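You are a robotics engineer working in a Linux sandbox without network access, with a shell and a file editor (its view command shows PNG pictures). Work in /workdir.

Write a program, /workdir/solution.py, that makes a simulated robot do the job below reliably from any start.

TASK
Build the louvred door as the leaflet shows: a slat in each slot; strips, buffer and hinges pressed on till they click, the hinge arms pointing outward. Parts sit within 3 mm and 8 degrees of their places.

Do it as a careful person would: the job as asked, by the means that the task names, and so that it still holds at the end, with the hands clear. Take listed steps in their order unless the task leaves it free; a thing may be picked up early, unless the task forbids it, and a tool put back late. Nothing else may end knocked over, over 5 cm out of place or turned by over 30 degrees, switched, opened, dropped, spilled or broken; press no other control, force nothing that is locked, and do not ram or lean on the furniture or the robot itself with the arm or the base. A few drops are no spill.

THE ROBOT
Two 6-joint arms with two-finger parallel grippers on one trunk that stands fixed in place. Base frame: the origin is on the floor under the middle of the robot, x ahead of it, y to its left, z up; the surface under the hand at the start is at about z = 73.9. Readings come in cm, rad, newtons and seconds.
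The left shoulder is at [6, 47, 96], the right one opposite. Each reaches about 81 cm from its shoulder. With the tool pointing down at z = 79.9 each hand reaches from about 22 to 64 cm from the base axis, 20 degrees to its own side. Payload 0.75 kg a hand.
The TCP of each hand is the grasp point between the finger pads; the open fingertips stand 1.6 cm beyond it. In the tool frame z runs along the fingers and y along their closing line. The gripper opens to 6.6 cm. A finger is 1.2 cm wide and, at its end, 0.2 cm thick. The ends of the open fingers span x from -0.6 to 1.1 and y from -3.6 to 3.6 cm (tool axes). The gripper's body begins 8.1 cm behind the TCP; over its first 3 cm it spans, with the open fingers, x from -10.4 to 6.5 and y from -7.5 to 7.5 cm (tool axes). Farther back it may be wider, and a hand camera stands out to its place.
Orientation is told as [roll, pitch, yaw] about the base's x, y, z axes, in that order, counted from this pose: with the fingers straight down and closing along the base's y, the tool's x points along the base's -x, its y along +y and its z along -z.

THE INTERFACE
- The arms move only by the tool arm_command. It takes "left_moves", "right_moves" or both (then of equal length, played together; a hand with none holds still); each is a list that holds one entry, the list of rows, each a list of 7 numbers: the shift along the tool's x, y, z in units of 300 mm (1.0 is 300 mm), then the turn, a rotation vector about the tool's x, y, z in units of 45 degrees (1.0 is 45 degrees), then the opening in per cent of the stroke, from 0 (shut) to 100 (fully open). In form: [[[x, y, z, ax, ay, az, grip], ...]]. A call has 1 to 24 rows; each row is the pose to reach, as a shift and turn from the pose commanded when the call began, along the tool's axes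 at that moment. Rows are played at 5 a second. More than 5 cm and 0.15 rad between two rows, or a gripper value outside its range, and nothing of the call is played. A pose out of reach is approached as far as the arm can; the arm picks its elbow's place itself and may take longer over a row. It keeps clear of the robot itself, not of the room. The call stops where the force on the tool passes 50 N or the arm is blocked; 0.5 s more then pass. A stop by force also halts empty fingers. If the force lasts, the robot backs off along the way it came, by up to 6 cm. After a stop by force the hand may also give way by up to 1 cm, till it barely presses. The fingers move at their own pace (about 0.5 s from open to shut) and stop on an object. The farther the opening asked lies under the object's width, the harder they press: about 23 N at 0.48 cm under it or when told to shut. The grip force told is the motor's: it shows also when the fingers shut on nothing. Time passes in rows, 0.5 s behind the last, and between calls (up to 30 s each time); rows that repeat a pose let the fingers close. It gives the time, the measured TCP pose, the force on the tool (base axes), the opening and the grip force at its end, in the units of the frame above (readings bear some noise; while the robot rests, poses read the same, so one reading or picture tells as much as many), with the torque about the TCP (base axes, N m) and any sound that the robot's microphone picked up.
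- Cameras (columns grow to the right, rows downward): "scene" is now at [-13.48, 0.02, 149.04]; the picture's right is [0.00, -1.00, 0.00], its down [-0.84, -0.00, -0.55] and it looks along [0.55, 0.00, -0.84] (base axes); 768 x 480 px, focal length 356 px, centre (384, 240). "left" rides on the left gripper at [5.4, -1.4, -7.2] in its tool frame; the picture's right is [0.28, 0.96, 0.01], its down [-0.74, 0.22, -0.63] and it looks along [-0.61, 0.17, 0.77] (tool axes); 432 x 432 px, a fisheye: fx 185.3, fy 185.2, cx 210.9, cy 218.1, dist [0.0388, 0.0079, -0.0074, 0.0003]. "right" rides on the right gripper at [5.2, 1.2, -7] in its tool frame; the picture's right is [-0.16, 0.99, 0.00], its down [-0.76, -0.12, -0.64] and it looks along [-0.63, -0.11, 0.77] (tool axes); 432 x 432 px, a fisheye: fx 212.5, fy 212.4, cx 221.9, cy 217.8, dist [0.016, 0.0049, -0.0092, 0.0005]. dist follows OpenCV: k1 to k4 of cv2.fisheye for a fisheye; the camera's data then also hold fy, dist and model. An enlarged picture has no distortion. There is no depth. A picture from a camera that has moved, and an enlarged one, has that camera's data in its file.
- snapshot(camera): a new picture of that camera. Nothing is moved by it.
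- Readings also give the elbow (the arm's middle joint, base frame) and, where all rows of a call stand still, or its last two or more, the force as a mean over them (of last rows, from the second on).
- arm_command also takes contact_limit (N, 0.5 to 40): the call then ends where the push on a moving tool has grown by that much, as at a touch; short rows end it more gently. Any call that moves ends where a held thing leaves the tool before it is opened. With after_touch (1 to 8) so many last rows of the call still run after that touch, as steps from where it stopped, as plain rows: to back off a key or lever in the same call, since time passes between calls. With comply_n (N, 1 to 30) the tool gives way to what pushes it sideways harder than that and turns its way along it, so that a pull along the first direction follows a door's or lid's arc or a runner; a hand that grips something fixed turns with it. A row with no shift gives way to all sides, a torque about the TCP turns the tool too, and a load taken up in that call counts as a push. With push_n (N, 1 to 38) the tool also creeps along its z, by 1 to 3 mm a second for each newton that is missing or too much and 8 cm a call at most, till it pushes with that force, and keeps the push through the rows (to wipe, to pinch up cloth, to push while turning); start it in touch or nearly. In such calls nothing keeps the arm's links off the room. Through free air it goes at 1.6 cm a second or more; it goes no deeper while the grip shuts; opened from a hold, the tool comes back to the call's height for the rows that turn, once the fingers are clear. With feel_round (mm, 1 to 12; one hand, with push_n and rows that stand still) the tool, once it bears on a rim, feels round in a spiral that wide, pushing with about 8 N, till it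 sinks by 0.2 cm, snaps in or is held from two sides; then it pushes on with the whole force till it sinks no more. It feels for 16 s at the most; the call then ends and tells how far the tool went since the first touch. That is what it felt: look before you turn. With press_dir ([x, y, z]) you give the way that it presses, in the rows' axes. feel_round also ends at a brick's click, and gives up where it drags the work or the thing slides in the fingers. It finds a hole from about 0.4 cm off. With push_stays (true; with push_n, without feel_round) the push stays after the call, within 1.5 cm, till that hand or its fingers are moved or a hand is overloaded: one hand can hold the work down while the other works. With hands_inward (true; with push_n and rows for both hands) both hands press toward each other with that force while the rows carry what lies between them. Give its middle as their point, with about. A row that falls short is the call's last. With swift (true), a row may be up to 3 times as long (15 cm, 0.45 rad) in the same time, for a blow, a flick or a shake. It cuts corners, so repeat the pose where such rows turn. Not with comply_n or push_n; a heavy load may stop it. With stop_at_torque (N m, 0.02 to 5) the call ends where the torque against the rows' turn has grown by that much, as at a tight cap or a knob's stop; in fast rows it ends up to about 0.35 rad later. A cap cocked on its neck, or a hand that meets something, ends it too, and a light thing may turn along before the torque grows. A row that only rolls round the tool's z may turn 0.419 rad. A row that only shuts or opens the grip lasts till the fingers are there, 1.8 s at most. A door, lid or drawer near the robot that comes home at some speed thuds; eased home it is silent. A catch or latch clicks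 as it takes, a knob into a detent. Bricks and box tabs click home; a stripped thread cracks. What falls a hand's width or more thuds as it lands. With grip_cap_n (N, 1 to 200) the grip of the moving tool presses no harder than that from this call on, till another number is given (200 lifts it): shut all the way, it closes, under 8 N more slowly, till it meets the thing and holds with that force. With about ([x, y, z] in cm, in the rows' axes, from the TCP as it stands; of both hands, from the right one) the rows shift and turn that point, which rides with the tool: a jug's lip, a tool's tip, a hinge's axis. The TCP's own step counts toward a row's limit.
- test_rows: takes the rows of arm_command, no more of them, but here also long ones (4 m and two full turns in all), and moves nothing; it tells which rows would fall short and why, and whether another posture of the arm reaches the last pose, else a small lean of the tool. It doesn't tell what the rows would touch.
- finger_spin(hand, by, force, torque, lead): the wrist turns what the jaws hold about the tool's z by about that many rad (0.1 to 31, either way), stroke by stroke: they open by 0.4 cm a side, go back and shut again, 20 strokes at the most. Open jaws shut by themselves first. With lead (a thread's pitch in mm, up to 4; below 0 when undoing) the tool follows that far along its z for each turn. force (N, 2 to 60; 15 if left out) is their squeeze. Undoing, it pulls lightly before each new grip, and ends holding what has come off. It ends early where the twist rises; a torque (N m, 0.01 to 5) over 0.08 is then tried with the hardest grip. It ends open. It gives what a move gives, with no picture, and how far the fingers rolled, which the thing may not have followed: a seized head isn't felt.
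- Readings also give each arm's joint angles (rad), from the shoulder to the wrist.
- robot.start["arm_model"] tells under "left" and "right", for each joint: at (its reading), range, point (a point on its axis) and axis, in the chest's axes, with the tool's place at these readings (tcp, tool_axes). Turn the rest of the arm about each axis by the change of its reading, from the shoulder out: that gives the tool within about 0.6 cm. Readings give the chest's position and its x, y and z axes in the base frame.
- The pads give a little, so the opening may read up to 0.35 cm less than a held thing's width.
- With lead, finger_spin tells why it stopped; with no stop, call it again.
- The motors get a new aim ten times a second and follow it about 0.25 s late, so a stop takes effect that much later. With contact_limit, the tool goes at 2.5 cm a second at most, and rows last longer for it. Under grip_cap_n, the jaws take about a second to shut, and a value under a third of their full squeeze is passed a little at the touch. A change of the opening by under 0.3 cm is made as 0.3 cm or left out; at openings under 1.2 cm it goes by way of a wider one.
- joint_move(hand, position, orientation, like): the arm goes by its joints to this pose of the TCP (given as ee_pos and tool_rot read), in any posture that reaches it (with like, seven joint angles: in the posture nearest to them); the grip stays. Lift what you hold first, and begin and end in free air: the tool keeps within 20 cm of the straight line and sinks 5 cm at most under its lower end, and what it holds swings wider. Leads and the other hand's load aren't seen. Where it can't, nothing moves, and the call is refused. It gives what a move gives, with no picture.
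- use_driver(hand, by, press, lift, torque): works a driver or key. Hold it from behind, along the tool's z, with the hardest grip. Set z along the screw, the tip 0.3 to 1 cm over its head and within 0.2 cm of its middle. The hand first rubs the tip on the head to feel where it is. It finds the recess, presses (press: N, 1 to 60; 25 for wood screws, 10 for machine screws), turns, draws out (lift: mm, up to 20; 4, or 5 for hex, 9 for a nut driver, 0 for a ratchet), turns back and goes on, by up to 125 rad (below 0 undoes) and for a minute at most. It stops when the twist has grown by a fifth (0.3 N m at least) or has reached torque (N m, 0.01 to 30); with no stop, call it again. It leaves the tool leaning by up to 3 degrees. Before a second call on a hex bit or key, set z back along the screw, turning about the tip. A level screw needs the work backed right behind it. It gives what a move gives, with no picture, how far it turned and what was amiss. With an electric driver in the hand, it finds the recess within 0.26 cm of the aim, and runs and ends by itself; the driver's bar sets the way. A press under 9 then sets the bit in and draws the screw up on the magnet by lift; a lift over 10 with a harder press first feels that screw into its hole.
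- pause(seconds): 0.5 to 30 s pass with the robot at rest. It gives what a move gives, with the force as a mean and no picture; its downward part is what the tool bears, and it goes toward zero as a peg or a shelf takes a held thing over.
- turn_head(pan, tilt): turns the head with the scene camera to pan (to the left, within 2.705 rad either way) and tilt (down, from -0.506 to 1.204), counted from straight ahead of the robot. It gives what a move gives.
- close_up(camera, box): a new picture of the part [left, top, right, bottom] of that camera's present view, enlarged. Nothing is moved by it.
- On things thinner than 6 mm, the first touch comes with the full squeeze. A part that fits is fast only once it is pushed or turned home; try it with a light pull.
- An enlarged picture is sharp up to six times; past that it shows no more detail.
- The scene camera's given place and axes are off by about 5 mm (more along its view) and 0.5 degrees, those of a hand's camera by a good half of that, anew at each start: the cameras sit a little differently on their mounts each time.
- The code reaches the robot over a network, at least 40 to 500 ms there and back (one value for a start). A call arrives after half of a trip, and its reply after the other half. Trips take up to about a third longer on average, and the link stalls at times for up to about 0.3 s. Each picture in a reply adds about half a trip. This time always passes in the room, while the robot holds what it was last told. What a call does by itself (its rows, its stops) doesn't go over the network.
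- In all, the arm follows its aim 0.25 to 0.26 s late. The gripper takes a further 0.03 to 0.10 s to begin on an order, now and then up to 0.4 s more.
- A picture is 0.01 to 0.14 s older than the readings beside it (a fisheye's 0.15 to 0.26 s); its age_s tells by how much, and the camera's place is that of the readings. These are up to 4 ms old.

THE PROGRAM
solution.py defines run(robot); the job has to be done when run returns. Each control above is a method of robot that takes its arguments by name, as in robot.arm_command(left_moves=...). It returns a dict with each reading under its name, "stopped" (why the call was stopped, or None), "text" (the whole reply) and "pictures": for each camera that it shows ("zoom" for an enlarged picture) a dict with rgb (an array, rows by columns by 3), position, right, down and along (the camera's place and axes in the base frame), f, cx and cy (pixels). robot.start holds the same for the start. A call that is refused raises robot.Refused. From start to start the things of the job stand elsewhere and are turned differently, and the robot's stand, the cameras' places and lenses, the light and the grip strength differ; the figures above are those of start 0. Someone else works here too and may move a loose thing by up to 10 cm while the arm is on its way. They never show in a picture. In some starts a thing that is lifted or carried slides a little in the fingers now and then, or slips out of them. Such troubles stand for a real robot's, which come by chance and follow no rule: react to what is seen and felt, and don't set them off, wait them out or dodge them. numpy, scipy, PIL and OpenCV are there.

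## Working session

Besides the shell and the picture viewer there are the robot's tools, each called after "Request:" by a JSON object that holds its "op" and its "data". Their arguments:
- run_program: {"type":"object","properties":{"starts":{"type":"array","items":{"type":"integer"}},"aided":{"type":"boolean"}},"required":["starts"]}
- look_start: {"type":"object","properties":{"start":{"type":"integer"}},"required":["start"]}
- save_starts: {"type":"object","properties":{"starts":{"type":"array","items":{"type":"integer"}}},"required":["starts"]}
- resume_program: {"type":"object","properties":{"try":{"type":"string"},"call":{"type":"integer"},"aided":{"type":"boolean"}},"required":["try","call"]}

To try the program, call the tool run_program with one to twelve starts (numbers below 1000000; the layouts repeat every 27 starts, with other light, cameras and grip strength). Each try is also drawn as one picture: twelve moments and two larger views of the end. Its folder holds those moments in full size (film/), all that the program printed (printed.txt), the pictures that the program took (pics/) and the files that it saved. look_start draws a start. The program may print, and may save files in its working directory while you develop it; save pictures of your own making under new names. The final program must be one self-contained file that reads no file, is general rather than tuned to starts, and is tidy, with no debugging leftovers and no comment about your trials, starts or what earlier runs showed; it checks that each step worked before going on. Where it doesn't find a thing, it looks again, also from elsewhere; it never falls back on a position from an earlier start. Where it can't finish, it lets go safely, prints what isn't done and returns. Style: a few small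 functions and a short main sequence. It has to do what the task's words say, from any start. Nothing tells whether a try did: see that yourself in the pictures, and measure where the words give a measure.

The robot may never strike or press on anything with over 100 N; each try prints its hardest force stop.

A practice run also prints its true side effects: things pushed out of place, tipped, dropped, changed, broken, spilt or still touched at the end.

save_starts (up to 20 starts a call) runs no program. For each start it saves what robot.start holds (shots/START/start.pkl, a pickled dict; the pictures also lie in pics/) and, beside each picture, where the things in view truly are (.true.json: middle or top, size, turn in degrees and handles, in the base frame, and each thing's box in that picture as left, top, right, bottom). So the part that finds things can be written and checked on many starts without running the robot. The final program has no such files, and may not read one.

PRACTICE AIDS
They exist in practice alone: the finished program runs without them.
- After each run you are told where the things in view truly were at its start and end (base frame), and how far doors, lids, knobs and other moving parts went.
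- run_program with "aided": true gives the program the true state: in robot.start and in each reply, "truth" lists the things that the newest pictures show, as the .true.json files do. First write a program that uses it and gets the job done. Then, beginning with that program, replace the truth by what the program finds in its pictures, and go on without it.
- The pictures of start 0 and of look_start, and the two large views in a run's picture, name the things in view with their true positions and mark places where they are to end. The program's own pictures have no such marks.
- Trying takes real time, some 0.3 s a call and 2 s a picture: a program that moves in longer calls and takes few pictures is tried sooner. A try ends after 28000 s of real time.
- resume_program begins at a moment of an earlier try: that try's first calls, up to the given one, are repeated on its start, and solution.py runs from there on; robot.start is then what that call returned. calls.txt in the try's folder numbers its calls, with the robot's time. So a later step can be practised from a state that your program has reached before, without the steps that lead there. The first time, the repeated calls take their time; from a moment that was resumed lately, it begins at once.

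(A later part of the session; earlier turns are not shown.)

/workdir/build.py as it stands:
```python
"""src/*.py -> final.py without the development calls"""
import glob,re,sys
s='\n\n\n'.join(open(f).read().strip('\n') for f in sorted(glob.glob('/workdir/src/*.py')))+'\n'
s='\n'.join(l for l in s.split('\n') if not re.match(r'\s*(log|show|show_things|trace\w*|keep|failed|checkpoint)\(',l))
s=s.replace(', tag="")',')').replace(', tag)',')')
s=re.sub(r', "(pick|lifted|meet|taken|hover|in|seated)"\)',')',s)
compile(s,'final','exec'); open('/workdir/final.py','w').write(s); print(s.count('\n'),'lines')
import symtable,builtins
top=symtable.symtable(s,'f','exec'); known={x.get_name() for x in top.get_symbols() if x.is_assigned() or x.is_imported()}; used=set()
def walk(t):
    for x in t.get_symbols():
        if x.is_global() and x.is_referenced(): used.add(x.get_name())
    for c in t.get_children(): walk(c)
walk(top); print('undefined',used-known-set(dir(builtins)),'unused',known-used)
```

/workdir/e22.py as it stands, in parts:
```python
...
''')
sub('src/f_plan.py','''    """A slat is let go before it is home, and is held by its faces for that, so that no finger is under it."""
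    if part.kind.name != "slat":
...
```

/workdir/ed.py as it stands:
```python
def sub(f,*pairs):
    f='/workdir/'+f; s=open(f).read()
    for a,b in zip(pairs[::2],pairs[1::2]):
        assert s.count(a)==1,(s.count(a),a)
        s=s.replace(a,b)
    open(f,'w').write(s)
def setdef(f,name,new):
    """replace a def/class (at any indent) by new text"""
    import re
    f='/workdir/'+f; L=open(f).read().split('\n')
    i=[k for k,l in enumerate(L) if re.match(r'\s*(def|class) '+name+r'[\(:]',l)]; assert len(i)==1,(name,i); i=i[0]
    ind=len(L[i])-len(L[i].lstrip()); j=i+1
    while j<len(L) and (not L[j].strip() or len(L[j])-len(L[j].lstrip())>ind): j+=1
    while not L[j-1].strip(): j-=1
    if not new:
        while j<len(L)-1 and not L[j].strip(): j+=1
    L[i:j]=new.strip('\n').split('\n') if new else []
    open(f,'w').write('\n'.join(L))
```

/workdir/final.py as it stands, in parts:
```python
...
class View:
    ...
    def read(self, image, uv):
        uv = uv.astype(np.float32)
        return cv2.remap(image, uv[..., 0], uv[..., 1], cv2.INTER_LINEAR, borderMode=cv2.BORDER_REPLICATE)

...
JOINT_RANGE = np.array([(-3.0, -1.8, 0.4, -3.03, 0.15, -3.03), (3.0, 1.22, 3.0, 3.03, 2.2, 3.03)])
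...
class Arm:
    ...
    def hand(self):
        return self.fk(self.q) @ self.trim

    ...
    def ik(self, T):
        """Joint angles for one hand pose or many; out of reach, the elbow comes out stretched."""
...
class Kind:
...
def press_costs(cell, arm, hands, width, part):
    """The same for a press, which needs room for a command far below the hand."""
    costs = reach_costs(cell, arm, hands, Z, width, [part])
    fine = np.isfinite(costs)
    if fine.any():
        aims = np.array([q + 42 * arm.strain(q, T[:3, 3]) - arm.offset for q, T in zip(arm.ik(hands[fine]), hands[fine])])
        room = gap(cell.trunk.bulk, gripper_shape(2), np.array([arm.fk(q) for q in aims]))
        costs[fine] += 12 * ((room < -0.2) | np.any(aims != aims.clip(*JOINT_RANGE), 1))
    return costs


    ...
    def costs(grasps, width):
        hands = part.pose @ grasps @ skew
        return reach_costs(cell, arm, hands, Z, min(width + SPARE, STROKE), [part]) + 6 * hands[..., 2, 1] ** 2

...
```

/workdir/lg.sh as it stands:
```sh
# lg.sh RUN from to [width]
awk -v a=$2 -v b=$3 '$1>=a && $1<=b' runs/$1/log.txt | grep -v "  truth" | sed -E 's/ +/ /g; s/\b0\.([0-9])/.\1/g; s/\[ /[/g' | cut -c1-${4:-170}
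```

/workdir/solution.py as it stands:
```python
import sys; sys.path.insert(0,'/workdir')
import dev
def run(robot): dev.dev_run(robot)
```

```bash
cd /workdir && cp final.py solution.py; grep -h -i "FAILED" runs/038_*/log.txt | cut -c1-220; sh lg.sh 038_start198 800 1010 170 | head -150
```

```text
 723 FAILED the strip is not where it should be
 740 FAILED the right arm stopped: stopped in row 12 (right hand): the held thing left the tool; the commanded pose is now the measured one
 513 FAILED the left arm stopped: stopped in row 15 (left hand): the held thing left the tool; the commanded pose is now the measured one
 692 FAILED the strip has been moved
 779 FAILED the right arm stopped: stopped in row 6 (right hand): the held thing left the tool; the commanded pose is now the measured one
 975 FAILED the hinge is not where it should be
 927 FAILED the strip does not go in
 803 look lifted [.71] 121/197 175/219 w62 like .67 [.04 .07 -.03 .01 -0. 0. ]
 803 bring 2.13 9.0 0
 805 witness 57 3.77
 809 err 2.85 [.084 .16 .197 -.007 .006 -0. ] .69
 814 look hover [.71] 234/306 141/193 106/177 w60 | 214/261 121/145 107/119 w79 like .67 [-.1 .06 .05 -.01 0. 0. ] [-.05 -.03 -0. 0. 0. 0. ]
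 814 misfit 2.78 .19 [-.081 .1 2.645 -.007 .016 .005]
 816 err 1.85 [.145 .049 .012 .008 -.004 -.003] .79
 821 look hover [.67] 221/306 117/190 107/170 w62 | 197/252 106/133 121/136 w73 like .67 [-.01 .06 .04 0. -0. -0. ] [.02 -.01 0. 0. 0. -0. ]
 821 misfit 1.82 .25 [-.122 -.146 1.732 .005 -.017 .003]
 823 err 1.4 [.089 -.045 .043 -0. .002 .002] .73
 824 rel .9 [.025 -.051 1.078 -.001 .002 -.001] [-5.9 -3.2 4.6]
 825 rel .5 [.051 .058 .742 .005 .002 -.005] [-9.9 -5.9 3.9]
 826 rel .1 [.087 .004 .503 .004 .002 -.004] [-1. -.5 7.5]
 831 look in [.65] 182/302 133/196 111/160 w60 | 207/259 117/140 109/115 w79 like .5 [.01 .03 .04 .02 -.03 -.01] [.04 0. -.01 0. 0. -0. ]
 831 misfit 1.19 .16 [.128 .071 .608 .035 -.022 -.001]
 833 err 2.85 [-.168 -.162 -.8 .006 -.009 .001] .61
 838 look hover [.7] 231/307 132/199 114/177 w64 | 297/347 130/155 103/112 w83 like .67 [.01 .03 -.03 .01 0. -0. ] [.05 .03 .01 0. -0. 0. ]
 838 misfit 3.81 .38 [.208 -.059 3.724 .005 -.008 -.01 ]
 840 err 1.85 [.023 -.007 .027 -.004 .004 0. ] .6
 845 look hover [.71] 232/307 136/196 114/173 w66 | 204/252 136/157 115/132 w79 like .65 [-.01 .05 0. .01 -0. -0. ] [-.01 -.01 0. -0. -0. 0. ]
 845 misfit 1.84 .04 [-.022 -.021 1.831 0. .004 .001]
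 846 err 1.4 [.058 .084 .404 -.001 -.001 0. ] .63
 847 rel .9 [.202 .253 1.795 .009 -.01 .003] [-21.6 -14.2 .9]
 852 look in [.7] 234/307 133/196 109/172 w64 | 203/249 125/145 113/128 w79 like .67 [0. .04 0. .01 -0. -0. ] [.01 0. 0. 0. 0. -0. ]
 852 misfit 1.9 .32 [.175 .224 1.77 .007 -.013 .003]
 854 err 2.85 [-.048 .034 -.159 .004 .001 -.006] .59
 859 look hover [.69, .69] 224/307 148/197 96/176 w55 | 229/279 123/146 111/120 w81 like .67 [-.02 .03 -.1 -.02 -0. 0. ] [-0. 0. .01 -0. 0. -0. ]
 859 misfit 3.11 .12 [-.049 .059 2.998 -.006 .025 .004]
 861 err 1.85 [-.051 .102 .01 -.001 .004 -.001] .69
 866 look hover [.68] 230/306 125/193 104/172 w61 | 206/256 109/127 119/136 w77 like .66 [-.01 .06 -.01 -.02 -0. 0. ] [.02 -0. -0. 0. 0. 0. ]
 866 misfit 1.98 .17 [-.146 .02 1.931 -.002 .019 .001]
 868 err 1.4 [.053 .06 .08 -.001 0. -.001] .74
 869 rel .9 [.037 .014 1.186 .002 -.004 -.001] [6.2 3.4 1.4]
 870 rel .5 [.365 .304 1.583 .011 -.016 -.003] [4.6 2.2 2.1]
 875 look in [.72] 234/306 144/196 108/169 w64 | 197/245 118/141 112/126 w78 like .66 [.04 .04 .03 .03 -0. -.01] [-.01 0. .01 -0. -0. -0. ]
 875 misfit 1.84 .6 [.484 .337 1.542 .015 -.063 -.001]
 877 err 2.85 [-.496 .007 -.775 .013 -.011 -.007] .6
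 882 look hover [.69] 216/307 127/187 118/174 w67 | 295/347 129/153 106/115 w83 like .67 [-.06 .05 -.06 -.05 .01 .02] [-0. .01 .01 -0. 0. -0. ]
 882 misfit 3.86 .37 [-.031 .366 3.768 .003 .053 .001]
 884 err 1.85 [.17 .135 .264 -.008 .008 -.001] .78
 889 look hover [.68] 219/306 134/196 106/169 w63 | 205/251 111/144 114/130 w75 like .67 [.05 .03 .06 .04 -.01 -.01] [.01 -.01 -.01 -0. 0. 0. ]
 889 misfit 1.92 .18 [.067 -.077 1.798 .004 -.065 .005]
 893 err 1.4 [.106 .006 .14 -.001 .004 .001] .63
 894 rel .9 [-.119 -.046 .734 -.003 .001 .002] [3.6 1.8 2.1]
 895 rel .5 [.113 .037 .909 .001 -.003 -.001] [-10. -7. 3.4]
 896 rel .1 [.142 .128 .623 .007 -.006 -.004] [15.8 8.9 9.1]
 901 look in [.63, .63] 179/302 128/199 113/162 w59 | 205/260 123/145 114/122 w78 like .67 [-.05 .04 .01 -0. 0. -0. ] [.03 .03 -.01 -0. 0. 0. ]
 901 misfit 1.15 .19 [.07 .074 .613 .033 0. -.006]
 903 err 2.85 [-.065 -.145 -.654 .01 -.008 -0. ] .56
 908 look hover [.7] 225/307 145/201 107/174 w62 | 288/347 137/159 103/114 w82 like .67 [.01 .03 -.04 0. 0. -0. ] [-.01 0. .01 0. 0. 0. ]
 908 misfit 3.67 .32 [.24 -.031 3.572 .006 -.009 -.005]
 910 err 1.85 [-.213 -.06 -.015 .004 -.002 .001] .57
 915 look hover [.68] 234/307 121/196 106/172 w62 | 203/248 131/149 115/130 w81 like .66 [-.03 .06 -.02 -.03 0. .01] [.01 -.01 -0. -0. 0. 0. ]
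 915 misfit 2.03 .26 [-.017 .249 1.984 .001 .034 -.002]
 918 err 1.4 [-.086 -.027 -.109 .002 .001 -.003] .68
 919 rel .9 [-.054 .05 .889 .002 -.002 -.001] [10.3 5.3 2.6]
 920 rel .5 [.037 .165 1.014 .006 -.007 .003] [-7.9 -5.8 2.6]
 921 rel .1 [.11 .211 1.03 .008 -.011 .004] [-11.3 -7.6 4.3]
 926 look in [.68] 204/306 135/199 115/161 w67 | 191/235 113/149 117/124 w75 like .67 [.04 .03 .09 .03 0. -.01] [.14 .1 -0. 0. 0. 0. ]
 926 misfit 1.03 .12 [.041 .077 .896 .005 -.06 .002]
 927 FAILED the strip does not go in
 939 frame [.28, .31, .4, .66, .79, .8] 1.05 [47.695 -8.087 78.192 -0. -0. -1.587]
 939 find racked slat 0 ['14', '13', '11']
 939 find hinge 4 ['*66', '*51', '49', '48', '46', '39', '36'] [40.4 -54.4 75.8] [57.5 -51.9 76.4]
 939 find buffer 3 ['*81', '73', '46', '30', '29', '27'] [49.4 -53.9 75.5]
 939 find holder 1 ['*80', '65', '*62', '58'] [49.2 -44.6 75.6] [35.1 10.6 75.5]
 939 bring 17.82 9.05 4
 939 swap w1.5 at [0. 2.6 1.1] z[0. 0. 1.] x[-0. 1. 0.]
 949 look meet [.71] 85/127 135/204 242/316 w66 like .6 [-.01 .01 -.02 .01 -0. 0. ]
 952 err 0 [.017 .044 -.075 -.002 .003 .004] 1.89
 953 closed 1.56 1.5
 960 look taken [.7] 70/118 185/267 236/316 w60 like .58 [.01 -.04 .02 0. -0. -.01]
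 962 bring inf 5.44 -1
 962 swap w1.5 at [0. 0. 1.2] z[0. .5 -.9] x[-0. -.9 -.5]
 971 look meet [.77] 92/118 147/209 244/302 w70 like .62 [.01 -.02 .01 0. -0. -0. ]
 974 err 0 [-.048 .081 -.076 .001 0. .002] 1.55
 975 closed 1.36 1.5
 982 look taken [.82] 111/127 89/116 251/303 w76 like .56 [.06 -0. .17 0. -0. -0. ]
 984 bring 1.46 9.71 -1
 986 witness 88 3.85
 989 err 2.85 [.208 .134 .3 -.01 .003 -0. ] .83
 994 look hover [.7] 196/280 93/112 167/259 w64 | 182/224 78/92 191/215 w80 like .67 [-.07 .06 -.07 .02 .01 -.01] [0. -0. -0. -0. 0. 0.]
 994 misfit 2.6 .27 [-.232 .033 2.492 -.006 -.018 0. ]
 996 err 1.85 [-.027 -.073 -.055 -0. .001 -.001] .79
1001 look hover [.69] 203/282 84/112 162/260 w62 | 165/213 92/105 191/211 w77 like .67 [-.04 .04 .03 0. 0. 0. ] [-0. 0. .01 -0. 0. -0. ]
1001 misfit 1.85 .08 [.013 .049 1.84 -0. .015 -.002]
1002 err 1.4 [.096 -.001 .023 -.009 .004 .004] .8
1003 rel .9 [-.095 -.074 .554 -0. .003 .001] [20.5 12.8 -4.1]
1004 rel .5 [-.013 -.047 .432 .002 -.003 -0. ] [-9.2 -5.3 3.5]
1005 rel .1 [.045 -.056 .391 .001 -.006 .002] [-16.6 -8.4 5.9]
1010 look in [.69] 170/266 81/112 184/253 w64 | 162/214 65/75 173/182 w75 like .67 [-0. .04 .01 .01 0. -0. ] [.04 -.05 -0. -0. 0. 0. ]
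1010 misfit .35 .05 [.018 -.014 .315 -.002 -.006 .002]
1010 press 7.6 19.33 False [0. 0. 0.]
```

```bash
cd /workdir && cat lg.sh; grep -m3 -n "err\|CHECK\|==" runs/038_start198/log.txt; cat > t73.py <<'E'
import glob,re,collections,numpy as np
rows=[]
for f in sorted(glob.glob('runs/03[34678]_*/log.txt')):
    L=open(f).read().split('\n'); q=None; name=None
    for i,l in enumerate(L):
        w=l.split()
        if len(w)<2: continue
        if w[1]=='err': q=float(w[-1])
        if w[1].startswith('==') or w[1] in('part','PART'): name=' '.join(w[2:])
        if w[1]=='look' and w[2]=='in':
            nxt=[x.split()[1] for x in L[i+1:i+4] if len(x.split())>1]
            ok=any(n in('press','depth') for n in nxt)
            rows.append((f[5:-8],re.sub(r'[^a-z]','',name or ''),q,ok))
for name in {r[1] for r in rows}:
    print(name,[(lo,sum(r[3] for r in R),len(R)) for lo,hi in((0,.55),(.55,.65),(.65,.75),(.75,.85),(.85,1),(1,1.3),(1.3,4)) for R in [[r for r in rows if r[1]==name and lo<=r[2]<hi]]])
print(collections.Counter((r[0],r[1],round(r[2],1)) for r in rows if not r[3]))
E
python t73.py
```

```text
# lg.sh RUN from to [width]
awk -v a=$2 -v b=$3 '$1>=a && $1<=b' runs/$1/log.txt | grep -v "  truth" | sed -E 's/ +/ /g; s/\b0\.([0-9])/.\1/g; s/\[ /[/g' | cut -c1-${4:-170}
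25:  59 ===== slat 0
28:  68    err 0 [ 0.023 -0.072 -0.078  0.003  0.004 -0.005] 1.52
34:  86    err 0 [ 0.02  -0.021  0.031 -0.005  0.001  0.006] 1.87
buffer [(0, 0, 0), (0.55, 0, 0), (0.65, 1, 4), (0.75, 2, 2), (0.85, 1, 4), (1, 13, 17), (1.3, 30, 32)]
hinge [(0, 0, 0), (0.55, 0, 1), (0.65, 3, 5), (0.75, 7, 14), (0.85, 13, 20), (1, 35, 39), (1.3, 38, 49)]
strip [(0, 0, 0), (0.55, 0, 3), (0.65, 2, 6), (0.75, 3, 8), (0.85, 23, 37), (1, 38, 52), (1.3, 30, 39)]
slat [(0, 0, 0), (0.55, 0, 0), (0.65, 5, 5), (0.75, 14, 16), (0.85, 22, 28), (1, 132, 166), (1.3, 227, 242)]
Counter({('038_start192', 'slat', 1.1): 6, ('033_start67', 'hinge', 0.8): 4, ('033_start93', 'strip', 0.8): 4, ('036_start176', 'strip', 1.0): 4, ('033_start67', 'hinge', 1.6): 3, ('033_start96', 'buffer', 1.1): 3, ('034_start110', 'slat', 1.2): 3, ('036_start177', 'buffer', 0.9): 3, ('036_start181', 'slat', 1.2): 3, ('037_start169', 'buffer', 0.7): 3, ('038_start198', 'strip', 0.7): 3, ('033_start96', 'strip', 1.0): 2, ('034_start110', 'strip', 1.4): 2, ('034_start112', 'strip', 1.0): 2, ('034_start123', 'slat', 1.2): 2, ('036_start176', 'hinge', 0.7): 2, ('036_start179', 'slat', 0.9): 2, ('036_start180', 'strip', 0.9): 2, ('037_start165', 'slat', 0.8): 2, ('037_start167', 'hinge', 0.9): 2, ('037_start169', 'hinge', 1.9): 2, ('037_start171', 'slat', 1.4): 2, ('038_start198', 'slat', 1.5): 2, ('038_start198', 'strip', 0.6): 2, ('038_start198', 'hinge', 0.8): 2, ('033_start62', 'slat', 1.6): 1, ('033_start62', 'strip', 0.9): 1, ('033_start67', 'strip', 1.3): 1, ('033_start84', 'slat', 1.2): 1, ('033_start84', 'slat', 1.1): 1, ('033_start84', 'strip', 1.7): 1, ('033_start84', 'hinge', 1.0): 1, ('033_start84', 'hinge', 0.8): 1, ('033_start87', 'slat', 1.5): 1, ('033_start91', 'slat', 1.3): 1, ('033_start91', 'slat',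 1.2): 1, ('033_start93', 'slat', 1.3): 1, ('033_start93', 'slat', 1.0): 1, ('033_start93', 'strip', 0.9): 1, ('033_start96', 'slat', 1.3): 1, ('033_start96', 'slat', 1.1): 1, ('033_start98', 'slat', 1.2): 1, ('033_start98', 'slat', 1.0): 1, ('033_start98', 'strip', 1.1): 1, ('034_start110', 'strip', 0.9): 1, ('034_start110', 'strip', 0.8): 1, ('034_start112', 'slat', 1.2): 1, ('034_start115', 'slat', 2.0): 1, ('034_start115', 'strip', 0.9): 1, ('034_start115', 'hinge', 1.5): 1, ('034_start119', 'slat', 1.2): 1, ('034_start119', 'strip', 1.0): 1, ('034_start119', 'hinge', 1.8): 1, ('034_start120', 'buffer', 2.1): 1, ('034_start123', 'slat', 1.3): 1, ('034_start124', 'slat', 1.3): 1, ('034_start125', 'slat', 1.4): 1, ('034_start125', 'strip', 1.0): 1, ('036_start172', 'slat', 1.0): 1, ('036_start172', 'strip', 1.1): 1, ('036_start173', 'buffer', 1.1): 1, ('036_start174', 'slat', 1.0): 1, ('036_start175', 'strip', 1.7): 1, ('036_start175', 'hinge', 0.9): 1, ('036_start176', 'hinge', 0.6): 1, ('036_start176', 'buffer', 1.4): 1, ('036_start177', 'strip', 1.0): 1, ('036_start178', 'strip', 1.6): 1, ('036_start179', 'slat', 1.2): 1, ('036_start180', 'slat', 1.4): 1, ('036_start180', 'strip', 1.9): 1, ('036_start180', 'strip', 1.8): 1, ('036_start180', 'hinge', 1.0): 1, ('036_start181', 'slat', 0.9): 1, ('036_start181', 'strip', 1.5): 1, ('037_start162', 'slat', 1.4): 1, ('037_start162', 'slat', 0.9): 1, ('037_start162', 'strip', 1.0): 1, ('037_start163', 'strip', 1.0): 1, ('037_start163', 'hinge', 2.5): 1, ('037_start163', 'hinge', 2.1): 1, ('037_start164', 'strip', 1.2): 1, ('037_start164', 'strip', 0.7): 1, ('037_start164', 'hinge', 1.0): 1, ('037_start165', 'hinge', 0.9): 1, ('037_start166', 'strip', 1.0): 1, ('037_start167', 'slat', 1.4): 1, ('037_start167', 'strip', 1.9):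 1, ('037_start167', 'strip', 1.1): 1, ('037_start169', 'slat', 1.2): 1, ('037_start169', 'slat', 1.1): 1, ('037_start169', 'hinge', 0.9): 1, ('037_start170', 'hinge', 0.9): 1, ('037_start171', 'strip', 0.6): 1, ('037_start171', 'strip', 0.8): 1, ('038_start189', 'hinge', 1.1): 1, ('038_start192', 'slat', 1.2): 1, ('038_start192', 'slat', 0.9): 1, ('038_start193', 'slat', 1.0): 1, ('038_start193', 'slat', 1.2): 1, ('038_start193', 'strip', 1.0): 1, ('038_start193', 'hinge', 1.3): 1, ('038_start195', 'slat', 1.9): 1, ('038_start195', 'hinge', 1.1): 1, ('038_start196', 'strip', 0.9): 1, ('038_start197', 'slat', 1.2): 1, ('038_start197', 'hinge', 1.4): 1, ('038_start198', 'slat', 1.4): 1})
```

```bash
cd /workdir && cat > e25.py <<'E'
from ed import *
sub('src/f_plan.py','''    """The same for a press, which needs room for a command far below the hand."""''','''    """The same for a press, which needs a well bent elbow, and room for a command far below the hand."""''',
'''        costs[fine] += 12 * ((room < -0.2) | np.any(aims != aims.clip(*JOINT_RANGE), 1))
''','''        costs[fine] += 12 * ((room < -0.2) | np.any(aims != aims.clip(*JOINT_RANGE), 1))
        costs[fine] += 8 * (1.1 - arm.ik(hands[fine])[:, 2]).clip(0) ** 2
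''')
E
python e25.py && python build.py; sed -n 1,530p final.py
```

```text
1955 lines
undefined set() unused {'run'}
"""Builds the louvred door: slats, cover strips, hinges, buffer, in the leaflet's order.

Lengths are in cm, poses are 4x4 matrices in the base frame. Things are found by fitting
edge models to the pictures, and every grasp and insertion is aimed by such a fit.
"""
import collections
import contextlib
import functools
import itertools
import re

import cv2
import numpy as np
from scipy import ndimage
from scipy.linalg import block_diag
from scipy.spatial import ConvexHull
from scipy.spatial.transform import Rotation

X, Y, Z = np.eye(3)
DEG = np.pi / 180
RANDOM = np.random.default_rng(0)


class Failed(Exception):
    """A step did not work."""


class Short(Failed):
    """The robot has kept an arm from a pose."""


class Lost(Exception):
    """There is no way to go on."""


# ---------------------------------------------------------------- poses

def unit(v):
    return v / (np.linalg.norm(v, axis=-1, keepdims=True) + 1e-12)


def size(v):
    return np.linalg.norm(v, axis=-1)


def pose(p=(0, 0, 0), R=np.eye(3)):
    T = np.eye(4)
    T[:3, :3], T[:3, 3] = R, p
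    return T


def shift(x=0, y=0, z=0):
    return pose((x, y, z))


def turn(vector):
    return pose(R=cv2.Rodrigues(np.asarray(vector, float))[0])


def scaling(k):
    return np.diag([k, k, k, 1.0])


def inv(T):
    return np.linalg.inv(T)


def apply(T, points):
    return points @ T[..., :3, :3].mT + (T[:3, 3] if T.ndim == 2 else T[..., None, :3, 3])


def twist(T):
    """Shift and rotation vector of a pose."""
    return np.r_[T[:3, 3], Rotation.from_matrix(T[:3, :3]).as_rotvec()]


def untwist(v):
    return pose(v[:3]) @ turn(v[3:])


def scatter(sigma, count):
    """Random steps, from small ones up to about sigma."""
    twists = RANDOM.normal(0, sigma, (count, 6)) * RANDOM.uniform(0.1, 1, (count, 1))
    steps = np.tile(np.eye(4), (count, 1, 1))
    steps[:, :3, :3], steps[:, :3, 3] = Rotation.from_rotvec(twists[:, 3:]).as_matrix(), twists[:, :3]
    return steps


# ---------------------------------------------------------------- edge models

NO_EDGES = (None, None, None)


class Shape:
    """Sample points on the edges of a thing, and the convex solids that it fills.

    A sample holds its place, the edge's direction, the normals of the two faces that meet
    there, the radius that the edge is rounded by, and whether it shows inside the outline too.
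    Its dots are places that show darker than its paint.
    """

    def __init__(self, step=0.3, short_step=None):
        self.step, self.short_step, self.samples, self.solids, self.hulls = step, short_step, np.zeros((0, 14)), [], []
        self.skin, self.dots = np.zeros((0, 3)), np.zeros((0, 3))

    def line(self, a, b, n1, n2, radius=0.0, crease=True):
        a, b = np.asarray(a, float), np.asarray(b, float)
        count = max(1, round(size(b - a) / (self.short_step if self.short_step and size(b - a) < 4 else self.step)))
        places = a + np.outer((np.arange(count) + 0.5) / count, b - a)
        rest = np.tile(np.r_[unit(b - a), n1, n2, radius, crease], (count, 1))
        self.samples = np.r_[self.samples, np.c_[places, rest]]

    def outline(self, points, normal=Z):
        """Lines drawn on a face."""
            self.line(a, b, normal, normal)

    def dot(self, x, y, z, radius):
        """A black disc on a top face."""
        self.outline(ring(x, y, z, radius, 14, closed=True))
        self.dots = np.r_[self.dots, [(x, y, z)]]

    def solid(self, foot, top, radius=0.0):
        """The convex solid between two rings; its skin is a sparse set of points along its edges."""
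        self.solids.append(np.unique(ConvexHull(np.r_[foot, top]).equations.round(3), axis=0) - [0, 0, 0, radius])
        middle = (foot + top).mean(0) / 2
        foot, top = (r + radius * np.sign(r - middle) for r in (foot[::len(foot) // 8 + 1], top[::len(top) // 8 + 1]))
        edges = zip(np.r_[foot, foot, top], np.r_[np.roll(foot, 1, 0), top, np.roll(top, 1, 0)])
        self.hulls.append(np.concatenate([np.linspace(a, b, int(size(b - a) / (5 * self.step)) + 1, False) for a, b in edges]))
        self.skin = np.unique(np.r_[self.skin, self.hulls[-1]], axis=0)
        return self

    def prism(self, foot, top, radius=0.0, creases=NO_EDGES):
        """A solid with its edges; creases: for foot, sides and top (None: no edges)."""
        both = np.r_[foot, top]
        self.solid(foot, top, radius)
        up = unit(np.cross(top[1] - top[0], top[2] - top[1]))
        up = up * np.sign(up @ (top[0] - foot[0]))
        sides = unit(np.cross(np.roll(foot, -1, 0) - foot, top - foot))
        sides *= np.sign(np.sum(sides * (foot - both.mean(0)), 1))[:, None]
        for i in range(len(foot)):
            edges = ((foot[i - 1], foot[i], -up), (foot[i], top[i], sides[i]), (top[i - 1], top[i], up))
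            for (a, b, normal), crease in zip(edges, creases):
                if crease is not None:
                    self.line(a, b, normal, sides[i - 1], radius, crease)

    def box(self, xs, ys, zs, radius=0.0, creases=NO_EDGES):
        xs, ys, zs = ((lo + radius, hi - radius) for lo, hi in (xs, ys, zs))
        self.prism(rectangle(xs, ys, zs[0]), rectangle(xs, ys, zs[1]), radius, creases)
        return self

    def scaled(self, k, edges=True):
        s = Shape()
        s.samples = self.samples[:None if edges else 0] * np.r_[k, k, k, np.ones(9), k, 1]
        s.solids = [planes * [1, 1, 1, k] for planes in self.solids]
        s.skin, s.dots, s.hulls = self.skin * k, self.dots * k, [hull * k for hull in self.hulls]
        return s


def rectangle(xs, ys, z):
    return np.array([(xs[0], ys[0], z), (xs[1], ys[0], z), (xs[1], ys[1], z), (xs[0], ys[1], z)], float)


def ring(x, y, z, radius, count=20, closed=False):
    a = np.arange(count + closed) * 2 * np.pi / count
    return np.c_[np.cos(a), np.sin(a), 0 * a] * radius / np.cos(np.pi / count) + [x, y, z]


def hidden(points, scene):
    """Which points (camera frame) lie behind one of the scene's (shape, pose in the camera frame)."""
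    out = np.zeros(len(points), bool)
    end = 1 - 0.25 / np.linalg.norm(points, axis=1)
    for shape, T in scene:
        back = inv(T)
        rays = points @ back[:3, :3].T
        for planes in shape.solids:
            rate = rays @ planes[:, :3].T + 1e-9
            at = -(planes @ back[:, 3] + 0.03) / rate
            enter = np.where(rate < 0, at, 0).max(1)
            out |= (enter > 0) & (enter < np.minimum(np.where(rate > 0, at, 1).min(1), end))
    return out


def clearance(shape, points):
    """How far the nearest of the points (or of each set of them) lies outside a shape."""
    flat = np.c_[points.reshape(-1, 3), np.ones(points.size // 3)].T.astype(np.float32, order="C")
    least = np.min([(planes.astype(np.float32) @ flat).max(0) for planes in shape.solids], 0)
    return least.reshape(points.shape[:-1]).min(-1)


def gap(a, b, T):
    """The room between shapes a and b, where b lies at T (or at each of many T) in a's frame."""
    return np.minimum(clearance(a, apply(T, b.skin)), clearance(b, apply(inv(T), a.skin)))


# ---------------------------------------------------------------- pictures

def white_balance(rgb):
    """Gains that make the palest part of a picture white; what is overexposed doesn't count."""
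    pixels = cv2.GaussianBlur(rgb, (0, 0), 0.7).reshape(-1, 3)
    paleness = pixels.min(1) * (pixels.max(1) < 245)
    white = np.median(pixels[paleness >= np.quantile(paleness, 0.97)], 0)
    return white.max() / white


def hue(tone):
    return tone - tone.mean(-1, keepdims=True)


class View:
    """A picture, its camera's true pose (eye), the arm that it rides on, and the arms' bodies at that time."""

    def __init__(self, picture):
        self.rgb = picture["rgb"]
        self.told = pose(picture["position"], Rotation.from_matrix(
            np.c_[picture["right"], picture["down"], picture["along"]]).as_matrix())
        self.eye, self.arm, self.bodies = self.told, None, []
        self.f = np.array([picture["f"], picture.get("fy", picture["f"])])
        self.centre = np.array([picture["cx"], picture["cy"]]) - 0.5
        self.dist = picture.get("dist")
        self.size = np.array(self.rgb.shape[1::-1])
        self.tone = cv2.GaussianBlur(np.log(self.rgb.astype(np.float32) + 40), (0, 0), 0.8)
        self.door = np.zeros(self.size[::-1], bool)

    def project(self, P):
        if self.dist is None:
            return P[..., :2] / P[..., 2:].clip(1e-3) * self.f + self.centre
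        r = np.linalg.norm(P[..., :2], axis=-1, keepdims=True) + 1e-9
        a = np.arctan2(r, P[..., 2:]).clip(0, 1.4)
        return P[..., :2] / r * a * np.polyval(np.r_[self.dist[::-1], 1], a * a) * self.f + self.centre

    def rays(self, uv):
        """Directions in the base frame."""
        xy = (uv - self.centre) / self.f
        r = size(xy)[..., None] + 1e-9
        angles = np.linspace(0, 1.4, 200)
        a = np.arctan(r) if self.dist is None else np.interp(r, angles * np.polyval(np.r_[self.dist[::-1], 1], angles ** 2), angles)
        return np.concatenate([xy / r * np.sin(a), np.cos(a)], -1) @ self.eye[:3, :3].T

    def ground(self, uv, height):
        """Where the pixels' rays come down to a height."""
        rays = self.rays(uv)
        return self.eye[:3, 3] + rays * ((height - self.eye[2, 3]) / rays[..., 2].clip(None, -0.05))[..., None]

    def pixels(self, points):
        return self.project(apply(inv(self.eye), points))

    def at(self, image, uv):
        ij = np.round(uv).astype(int).clip(0, self.size - 1)
        return image[ij[..., 1], ij[..., 0]]

    def covered(self, scene, spare=3):
        """Which pixels a scene of (shape, pose) covers, with some to spare."""
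        mask = np.zeros(self.size[::-1], np.uint8)
        for P in (apply(inv(self.eye) @ T, hull) for shape, T in scene for hull in shape.hulls):
            P = P[unit(P)[:, 2] > 0.2]
            if len(P):
                cv2.fillConvexPoly(mask, cv2.convexHull(self.project(P).round().astype(np.int32)), 1)
        return cv2.dilate(mask, np.ones((3, 3)), iterations=spare) > 0

    def bench(self):
        """The tone of the bench, which is what shows warmest."""
        tones = self.tone[::4, ::4]
        cool = tones[..., 2] - tones[..., 0]
        return np.median(tones[cool <= np.quantile(cool, 0.3)], 0)

    def paints(self):
        """How well each pixel suits each paint (0 to 1)."""
        def ramp(v, lo, hi):
            return ((v - lo) / (hi - lo)).clip(0, 1).astype(np.float16)

        cool = self.tone[..., 2] - self.tone[..., 0]
        pale, light = size(hue(self.tone - self.bench)) / size(hue(self.bench)), self.tone[..., 2] - self.bench[2]
        blue = ramp(cool, 0.15, 0.3)
        shade = cv2.dilate(self.tone[..., 2] * (blue > 0.5), np.ones((21, 21))) - self.tone[..., 2]
        warm = size(hue(self.tone)) / size(hue(self.bench)) * (cool < 0)
        cream = ramp(pale, 0.22, 0.42) * ramp(light, 0.15, 0.35) * (1 - blue)
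        return {"blue": blue, "lit blue": blue * ramp(shade, 0.35, 0.15), "wood": ramp(warm, 0.3, 0.5),
                "cream": cream, "white": np.maximum(cream, ramp(pale, 0.4, 0.65) * ramp(light, -0.45, -0.15) * (1 - blue)),
                "grey": ramp(pale, 0.55, 0.8) * (1 - blue), "steel": ramp(pale, -0.2, 0.3) * (1 - blue)}

    def segments(self):
        """Straight edges, as pairs of pixels."""
        channels = (110 * (self.tone.mean(2) - 3.6), 128 + 120 * (self.tone[..., 2] - self.tone[..., 0]))
        found = [cv2.createLineSegmentDetector(quant=1.0).detect(c.clip(0, 255).astype(np.uint8))[0] for c in channels]
        return np.concatenate([np.zeros((0, 2, 2))] + [f.reshape(-1, 2, 2) for f in found if f is not None])

    def shows(self, uv, margin=6):
        inside = np.all((uv > margin) & (uv < self.size - 1 - margin), axis=-1)
        if self.dist is None:
            return inside
        return inside & (np.linalg.norm(uv - self.centre, axis=-1) < self.size[0] / 2 - margin)

    def read(self, image, uv):
        uv = uv.astype(np.float32)
        return cv2.remap(image, uv[..., 0], uv[..., 1], cv2.INTER_LINEAR, borderMode=cv2.BORDER_REPLICATE)

    def distances(self):
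        """For each of eight directions, the pixels from everywhere to the nearest edge that runs about that way."""
        gx, gy = (cv2.Sobel(self.tone, cv2.CV_32F, *d, scale=125).astype(np.int16) for d in ((1, 0), (0, 1)))
        edges = np.nonzero(cv2.Canny(gx, gy, 14, 28, L2gradient=True))
        way = np.angle(np.sum((gx[edges] + 1j * gy[edges]) ** 2, 1))
        maps = np.ones((8, *self.size[::-1]), np.float16)
        for k, plain in enumerate(maps):
            plain[edges] = np.cos(way - k * np.pi / 4) <= 0.72
            plain[:] = cv2.distanceTransform(plain.astype(np.uint8), cv2.DIST_L2, 3).clip(0, 100)
        return maps

    def edge_distance(self, uv, normals):
        way = np.round(np.arctan2(normals[..., 1], normals[..., 0]) * 8 / np.pi).astype(int) % 8
        ij = np.round(uv).astype(int).clip(0, self.size - 1)
        return self.distances[way, ij[..., 1], ij[..., 0]].astype(np.float32)

    def edge_offset(self, uv, normals, reach):
        """Pixels along each normal to the likeliest edge, and how clear that edge is (0 to 1)."""
        steps = np.arange(-np.ceil(reach) - 2, np.ceil(reach) + 3)
        lines = uv[:, None] + steps[:, None] * normals[:, None]
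        along = normals[:, None, ::-1] * [1, -1]
        tones = sum(self.read(self.tone, lines + k * along) for k in (-1.5, 0, 1.5)) / 3
        g = np.sqrt(np.mean((tones[:, 2:] - tones[:, :-2]) ** 2, 2)) / 2
        a, b, c = g[:, :-2], g[:, 1:-1], g[:, 2:]
        offsets = steps[2:-2] + (c - a) / (2 * (2 * b - a - c).clip(1e-6))
        clear = ((b > a) & (b >= c)) * ((b - 0.006) / (b + 0.015)).clip(0)
        best = np.arange(len(uv)), np.argmax(clear * np.exp(-(steps[2:-2] / reach) ** 2), 1)
        return offsets[best].clip(-99, 99), clear[best]

    def edges(self, shape, T, scene=()):
        """The edges seen of a shape at T in the camera frame: places, directions, and which are outline."""
        P, along, n1, n2, radius, crease = np.split(shape.samples, [3, 6, 9, 12, 13], 1)
        eye = unit(inv(T)[:3, 3] - P)
        f1, f2 = np.sum(n1 * eye, 1), np.sum(n2 * eye, 1)
        rim = f1 * f2 < 0
        along = np.where(np.sum(np.cross(eye, along) * (n1 + n2), 1, keepdims=True) < 0, -along, along)
        P = P + radius * unit(np.where(rim[:, None], np.cross(eye, along), n1 + n2))
        seen = rim | ((np.minimum(f1, f2) > 0) & (np.maximum(f1, f2) > 0.15) & (crease[:, 0] > 0))
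        seen &= self.shows(self.project(apply(T, P))) & (np.abs(np.sum(along * eye, 1)) < 0.96)
        seen[seen] = ~hidden(apply(T, P[seen]), scene or [(shape, T)])
        return P[seen], along[seen], rim[seen]

    def place(self, T, P, along):
        """Pixels and pixel normals of edge samples."""
        uv = self.project(apply(T, P))
        return uv, unit(self.project(apply(T, P + 0.01 * along)) - uv)[:, ::-1] * [1, -1]


class Fit:
    """Fits numbers x to pictures; they are expected at zero, within sigma or with that covariance.

    scenes(x) gives for each view a list of (shape, pose in the camera frame).
    """

    def __init__(self, views, scenes, sigma):
        self.views, self.scenes = views, scenes
        self.root = np.diag(sigma) if np.ndim(sigma) == 1 else np.linalg.cholesky(sigma)
        self.z = np.zeros(len(sigma))

    @property
    def x(self):
        return self.root @ self.z

    def linearise(self):
        """For each shape seen: its samples' labels, the view, pixels, normals, and how the pixels move per sigma."""
        nudged = [self.scenes(self.x + 1e-3 * step) for step in self.root.T]
        for i, (view, scene) in enumerate(zip(self.views, self.scenes(self.x))):
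            for j, (shape, T) in enumerate(scene):
                P, along, _ = view.edges(shape, T, scene) if len(shape.samples) else ([], [], [])
                if len(P):
                    uv, normals = view.place(T, P, along)
                    moved = view.project(np.array([apply(other[i][j][1], P) for other in nudged]))
                    yield np.outer(np.ones(len(P)), [i, j, 0]) + np.outer(along[:, 1] ** 2 > 0.9, Z), view, uv, normals, (moved - uv) * 1e3

    def search(self, rounds=7, count=1200):
        """A coarse random search that narrows down on the best match."""
        terms = [(view, uv[::k], normals[::k], slope[:, ::k])
                 for _, view, uv, normals, slope in self.linearise() for k in [len(uv) // 120 + 1]]
        if not terms:
            return self
        slopes = np.concatenate([term[3] for term in terms], 1).reshape(len(self.z), -1)
        ways, gains, _ = np.linalg.svd(slopes, full_matrices=False)
        ways = ways[:, gains > min(8, gains[0] / 2)]
        tries = 1.2 * RANDOM.standard_normal((count, ways.shape[1])) @ ways.T
        for tolerance in np.geomspace(5, 1.5, rounds):
            score = -0.5 * np.sum((tries + self.z) ** 2, 1)
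            for view, uv, normals, slope in terms:
                d = view.edge_distance(uv + np.tensordot(tries, slope, 1), normals)
                score += np.sum(1 / (1 + (d / tolerance) ** 2), 1)
            elite = tries[np.argsort(-score)[:count // 20]]
            a, b, c = elite[RANDOM.integers(len(elite), size=(3, count))]
            tries = np.r_[elite, a + (b - c) * RANDOM.uniform(0.1, 0.6, (count, 1))]
        self.z = self.z + elite[0]
        return self

    def refine(self, reaches=(5, 3, 2, 1.5)):
        """Least squares on the nearest edges; then hits tells how well each sample is borne out."""
        for reach in reaches:
            terms = [(labels, np.einsum("knd,nd->nk", slope, normals), *view.edge_offset(uv, normals, reach))
                     for labels, view, uv, normals, slope in self.linearise()]
            step = np.zeros(len(self.z))
            for tolerance in reach * np.array([1, 0.7, 0.5, 0.35, 0.35]):
                H, g = np.eye(len(step)), -self.z
                for _, J, offset, clear in terms:
                    w = clear / (1 + ((offset - J @ step) / tolerance) ** 2) / (0.5 + tolerance) ** 2
                    H, g = H + (J.T * w) @ J, g + (J.T * w) @ offset
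                step = np.linalg.solve(H, g)
            self.z = self.z + step
        self.spread = self.root @ inv(H) @ self.root.T
        self.labels = np.concatenate([np.zeros((0, 3))] + [term[0] for term in terms])
        self.hits = np.concatenate([[]] + [(clear > 0.15) * np.exp(-((offset - J @ step) / 1.2) ** 2)
                                           for _, J, offset, clear in terms])
        self.score = self.hits.sum() - self.z @ self.z
        return self

    def match(self, index):
        """The share of a shape's visible edges that the pictures bear out."""
        hits = self.hits[self.labels[:, 1] == index]
        return hits.sum() / (len(hits) + 3)

    def worst_match(self, index):
        """The same for the view, or the direction (lengthwise or not), that bears it out least."""
        views, shapes, lengthwise = self.labels.T
        groups = [views == i for i in range(len(self.views))] + [lengthwise == i for i in (0, 1)]
        return min((hits.sum() + 7) / (len(hits) + 10) for hits in (self.hits[group & (shapes == index)] for group in groups))


# ---------------------------------------------------------------- the kit, at its nominal size

FRAME_HEIGHT = 3.4
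SLOT_LEAN = 35 * DEG
SLOT_PITCH = 3.0
FINGER_END = np.array([(-0.17, 0, 1.63), (0.8, 0, 1.63)])
PINCH = np.array([0.32, 0, 1.25])


def frame_shape():
    """Origin in the middle of the top face; the slots lean toward +x, the hinges go on at +y."""
    s = Shape(0.5)
    s.box((-16.5, 16.5), (-12.3, 12.3), (-FRAME_HEIGHT, 0), creases=(False, False, True))
    s.solids = []
    slots = SLOT_PITCH * np.arange(8)
    for k in (-1, 1):
        s.box((-16.5, 16.5), sorted((7 * k, 12.3 * k)), (-FRAME_HEIGHT, 0))
        s.box(sorted((13.5 * k, 16.5 * k)), (-7, 7), (-FRAME_HEIGHT, 0))
        mouths = [(x + dx, k * y, 0) for x in slots for dx, y in ((-9.97, 7), (-9.97, 8), (-8.86, 8), (-8.86, 7))]
        s.outline([(-13.5, 0, 0), (-13.5, 7 * k, 0), *mouths, (13.5, 7 * k, 0), (13.5, 0, 0)])
        s.outline([(-13.5, 7 * k, -FRAME_HEIGHT), (13.5, 7 * k, -FRAME_HEIGHT)], -k * Y)
        s.outline([(13.5 * k, -7, -FRAME_HEIGHT), (13.5 * k, 7, -FRAME_HEIGHT)], -k * X)
        s.outline(ring(10.5 * k, 10.3, 0, 1.35, closed=True))
        for y in (-7.8, 7.8):
            s.prism(ring(14.3 * k, y, 0, 0.29, 10), ring(14.3 * k, y, 0.8, 0.29, 10), creases=(None, False, None))
    s.outline(ring(0, -10.3, 0, 0.55, 14, closed=True))
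    s.dots = np.array([(x, y, 0) for x in (-10, -3.3, 3.3, 10) for y in (-3.5, 3.5)])
    return s


def slat_shape():
    """Origin in the middle; its length runs along y, its width along z."""
    s = Shape(0.35, 0.14)
    s.box((-0.3, 0.3), (-7.9, 7.9), (-1.6, 1.6), 0.2, creases=(False,) * 3)
    return s


def strip_shape():
    """Origin in the middle of the underside; its length runs along y."""
    s = Shape(0.5, 0.15)
    s.box((-0.8, 0.8), (-15.3, 15.3), (0, 0.5), creases=(False, False, True))
    s.box((-0.72, 0.72), (-12.8, 12.8), (0.35, 1.55), 0.15, creases=(None, False, True))
    for y in (-14.3, 14.3):
        s.dot(0, y, 0.5, 0.35)
    return s


def hinge_shape():
    """Origin under the plate, on the cup's axis; the arm points along +y."""
    s = Shape(0.25)
    s.prism(ring(0, 0, -1.12, 1.28), ring(0, 0, 0, 1.28), creases=(False, False, None))
    s.box((-2.4, 2.4), (-1.18, 1.18), (0, 0.12), creases=(False, None, False))
    s.box((-0.56, 0.56), (-0.62, 0.36), (0.12, 1.57), creases=(None, False, None))
    s.box((-0.78, 0.78), (-0.75, 4.64), (1.57, 2.88), 0.1, creases=(True, True, True))
    for dot in ((0, 1.89, 2.88, 0.345), (0, 3.7, 2.88, 0.345), (-1.8, 0, 0.12, 0.3), (1.8, 0, 0.12, 0.3)):
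        s.dot(*dot)
    return s


def buffer_shape():
    """Origin under the body, where the peg begins; the black tip points along +z."""
    s = Shape(0.15)
    s.prism(ring(0, 0, -0.95, 0.35, 14), ring(0, 0, 0, 0.35, 14), 0.15, (False, False, None))
    s.prism(ring(0, 0, 0.05, 0.75, 24), ring(0, 0, 1.15, 0.75, 24), 0.05, (True, False, True))
    s.prism(ring(0, 0, 1.2, 0.25, 14), ring(0, 0, 1.56, 0.25, 14), 0.25, (None, False, False))
    s.outline(ring(0, 0, 1.21, 0.5, 14, closed=True))
    s.dots = np.array([(0, 0, 1.7)])
    return s


@functools.cache
def gripper_shape(width, edges=None):
    """The gripper in the tool frame; with edges=False, the outline of the fingers' ends is sampled."""
    s = Shape()
    for k in (-1, 1):
        tip, waist, bulge, root = (rectangle(xs, k * (width / 2 + np.array(ys)), z) for xs, ys, z in (
            ((-0.17, 0.8), (0.02, 0.195), 1.63), ((-1.63, 1.63), (0.42, 2.02), -2.5),
            ((-2.6, 3.0), (0.6, 3.0), -4.0), ((-2.8, 3.0), (0.8, 3.0), -7.6)))
        s.step = 0.15
        s.prism(waist, tip, creases=(None, edges, edges))
        s.step = 0.5
        s.solid(waist, bulge)
        s.solid(bulge, root)
    s.box((-4.2, 2.5), (-3.0, 3.0), (-22, -10.2))
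    s.step = 0.3
    s.box((-2.6, 2.6), (-8.0, 8.0), (-12.5, -7.6)).box((4.0, 7.0), (-2.8, 2.8), (-11.4, -7.8))
    s.solid(rectangle((-11.0, -5.6), (-2.9, 2.9), -9.5), rectangle((-12.5, -3.6), (-2.9, 2.9), -14.5))
    s.skin = np.r_[s.skin, rectangle((4.0, 6.8), (-2.7, 2.7), -5.6)]
    return s


FRAME, SLAT, STRIP, HINGE, BUFFER = frame_shape(), slat_shape(), strip_shape(), hinge_shape(), buffer_shape()
HOLDER = Shape(0.5).box((-3.5, 3.5), (-13.5, 13.5), (-0.85, 0.85), creases=(True, False, True))
RACK_BAY = Shape(1).box((-1.7, 1.7), (-6, 6), (-2.4, -1.7)).box((-1.7, 1.7), (-6, -4.6), (-2.4, -0.4)).box((-1.7, 1.7), (4.6, 6), (-2.4, -0.4))
LINK = Shape(1).box((-2.5, 2.5), (-3, 3), (-2, 31))


# ---------------------------------------------------------------- the arms

UPPER_ARM, FOREARM, HAND, ELBOW_BEND, STROKE = 30.594, 30.0, 19.97, 0.1965, 6.6
AXES = (Z, Y, Y, Z, Y, Z)
JOINT_RANGE = np.array([(-3.0, -1.8, 0.4, -3.03, 0.15, -3.03), (3.0, 1.22, 3.0, 3.03, 2.2, 3.03)])
```

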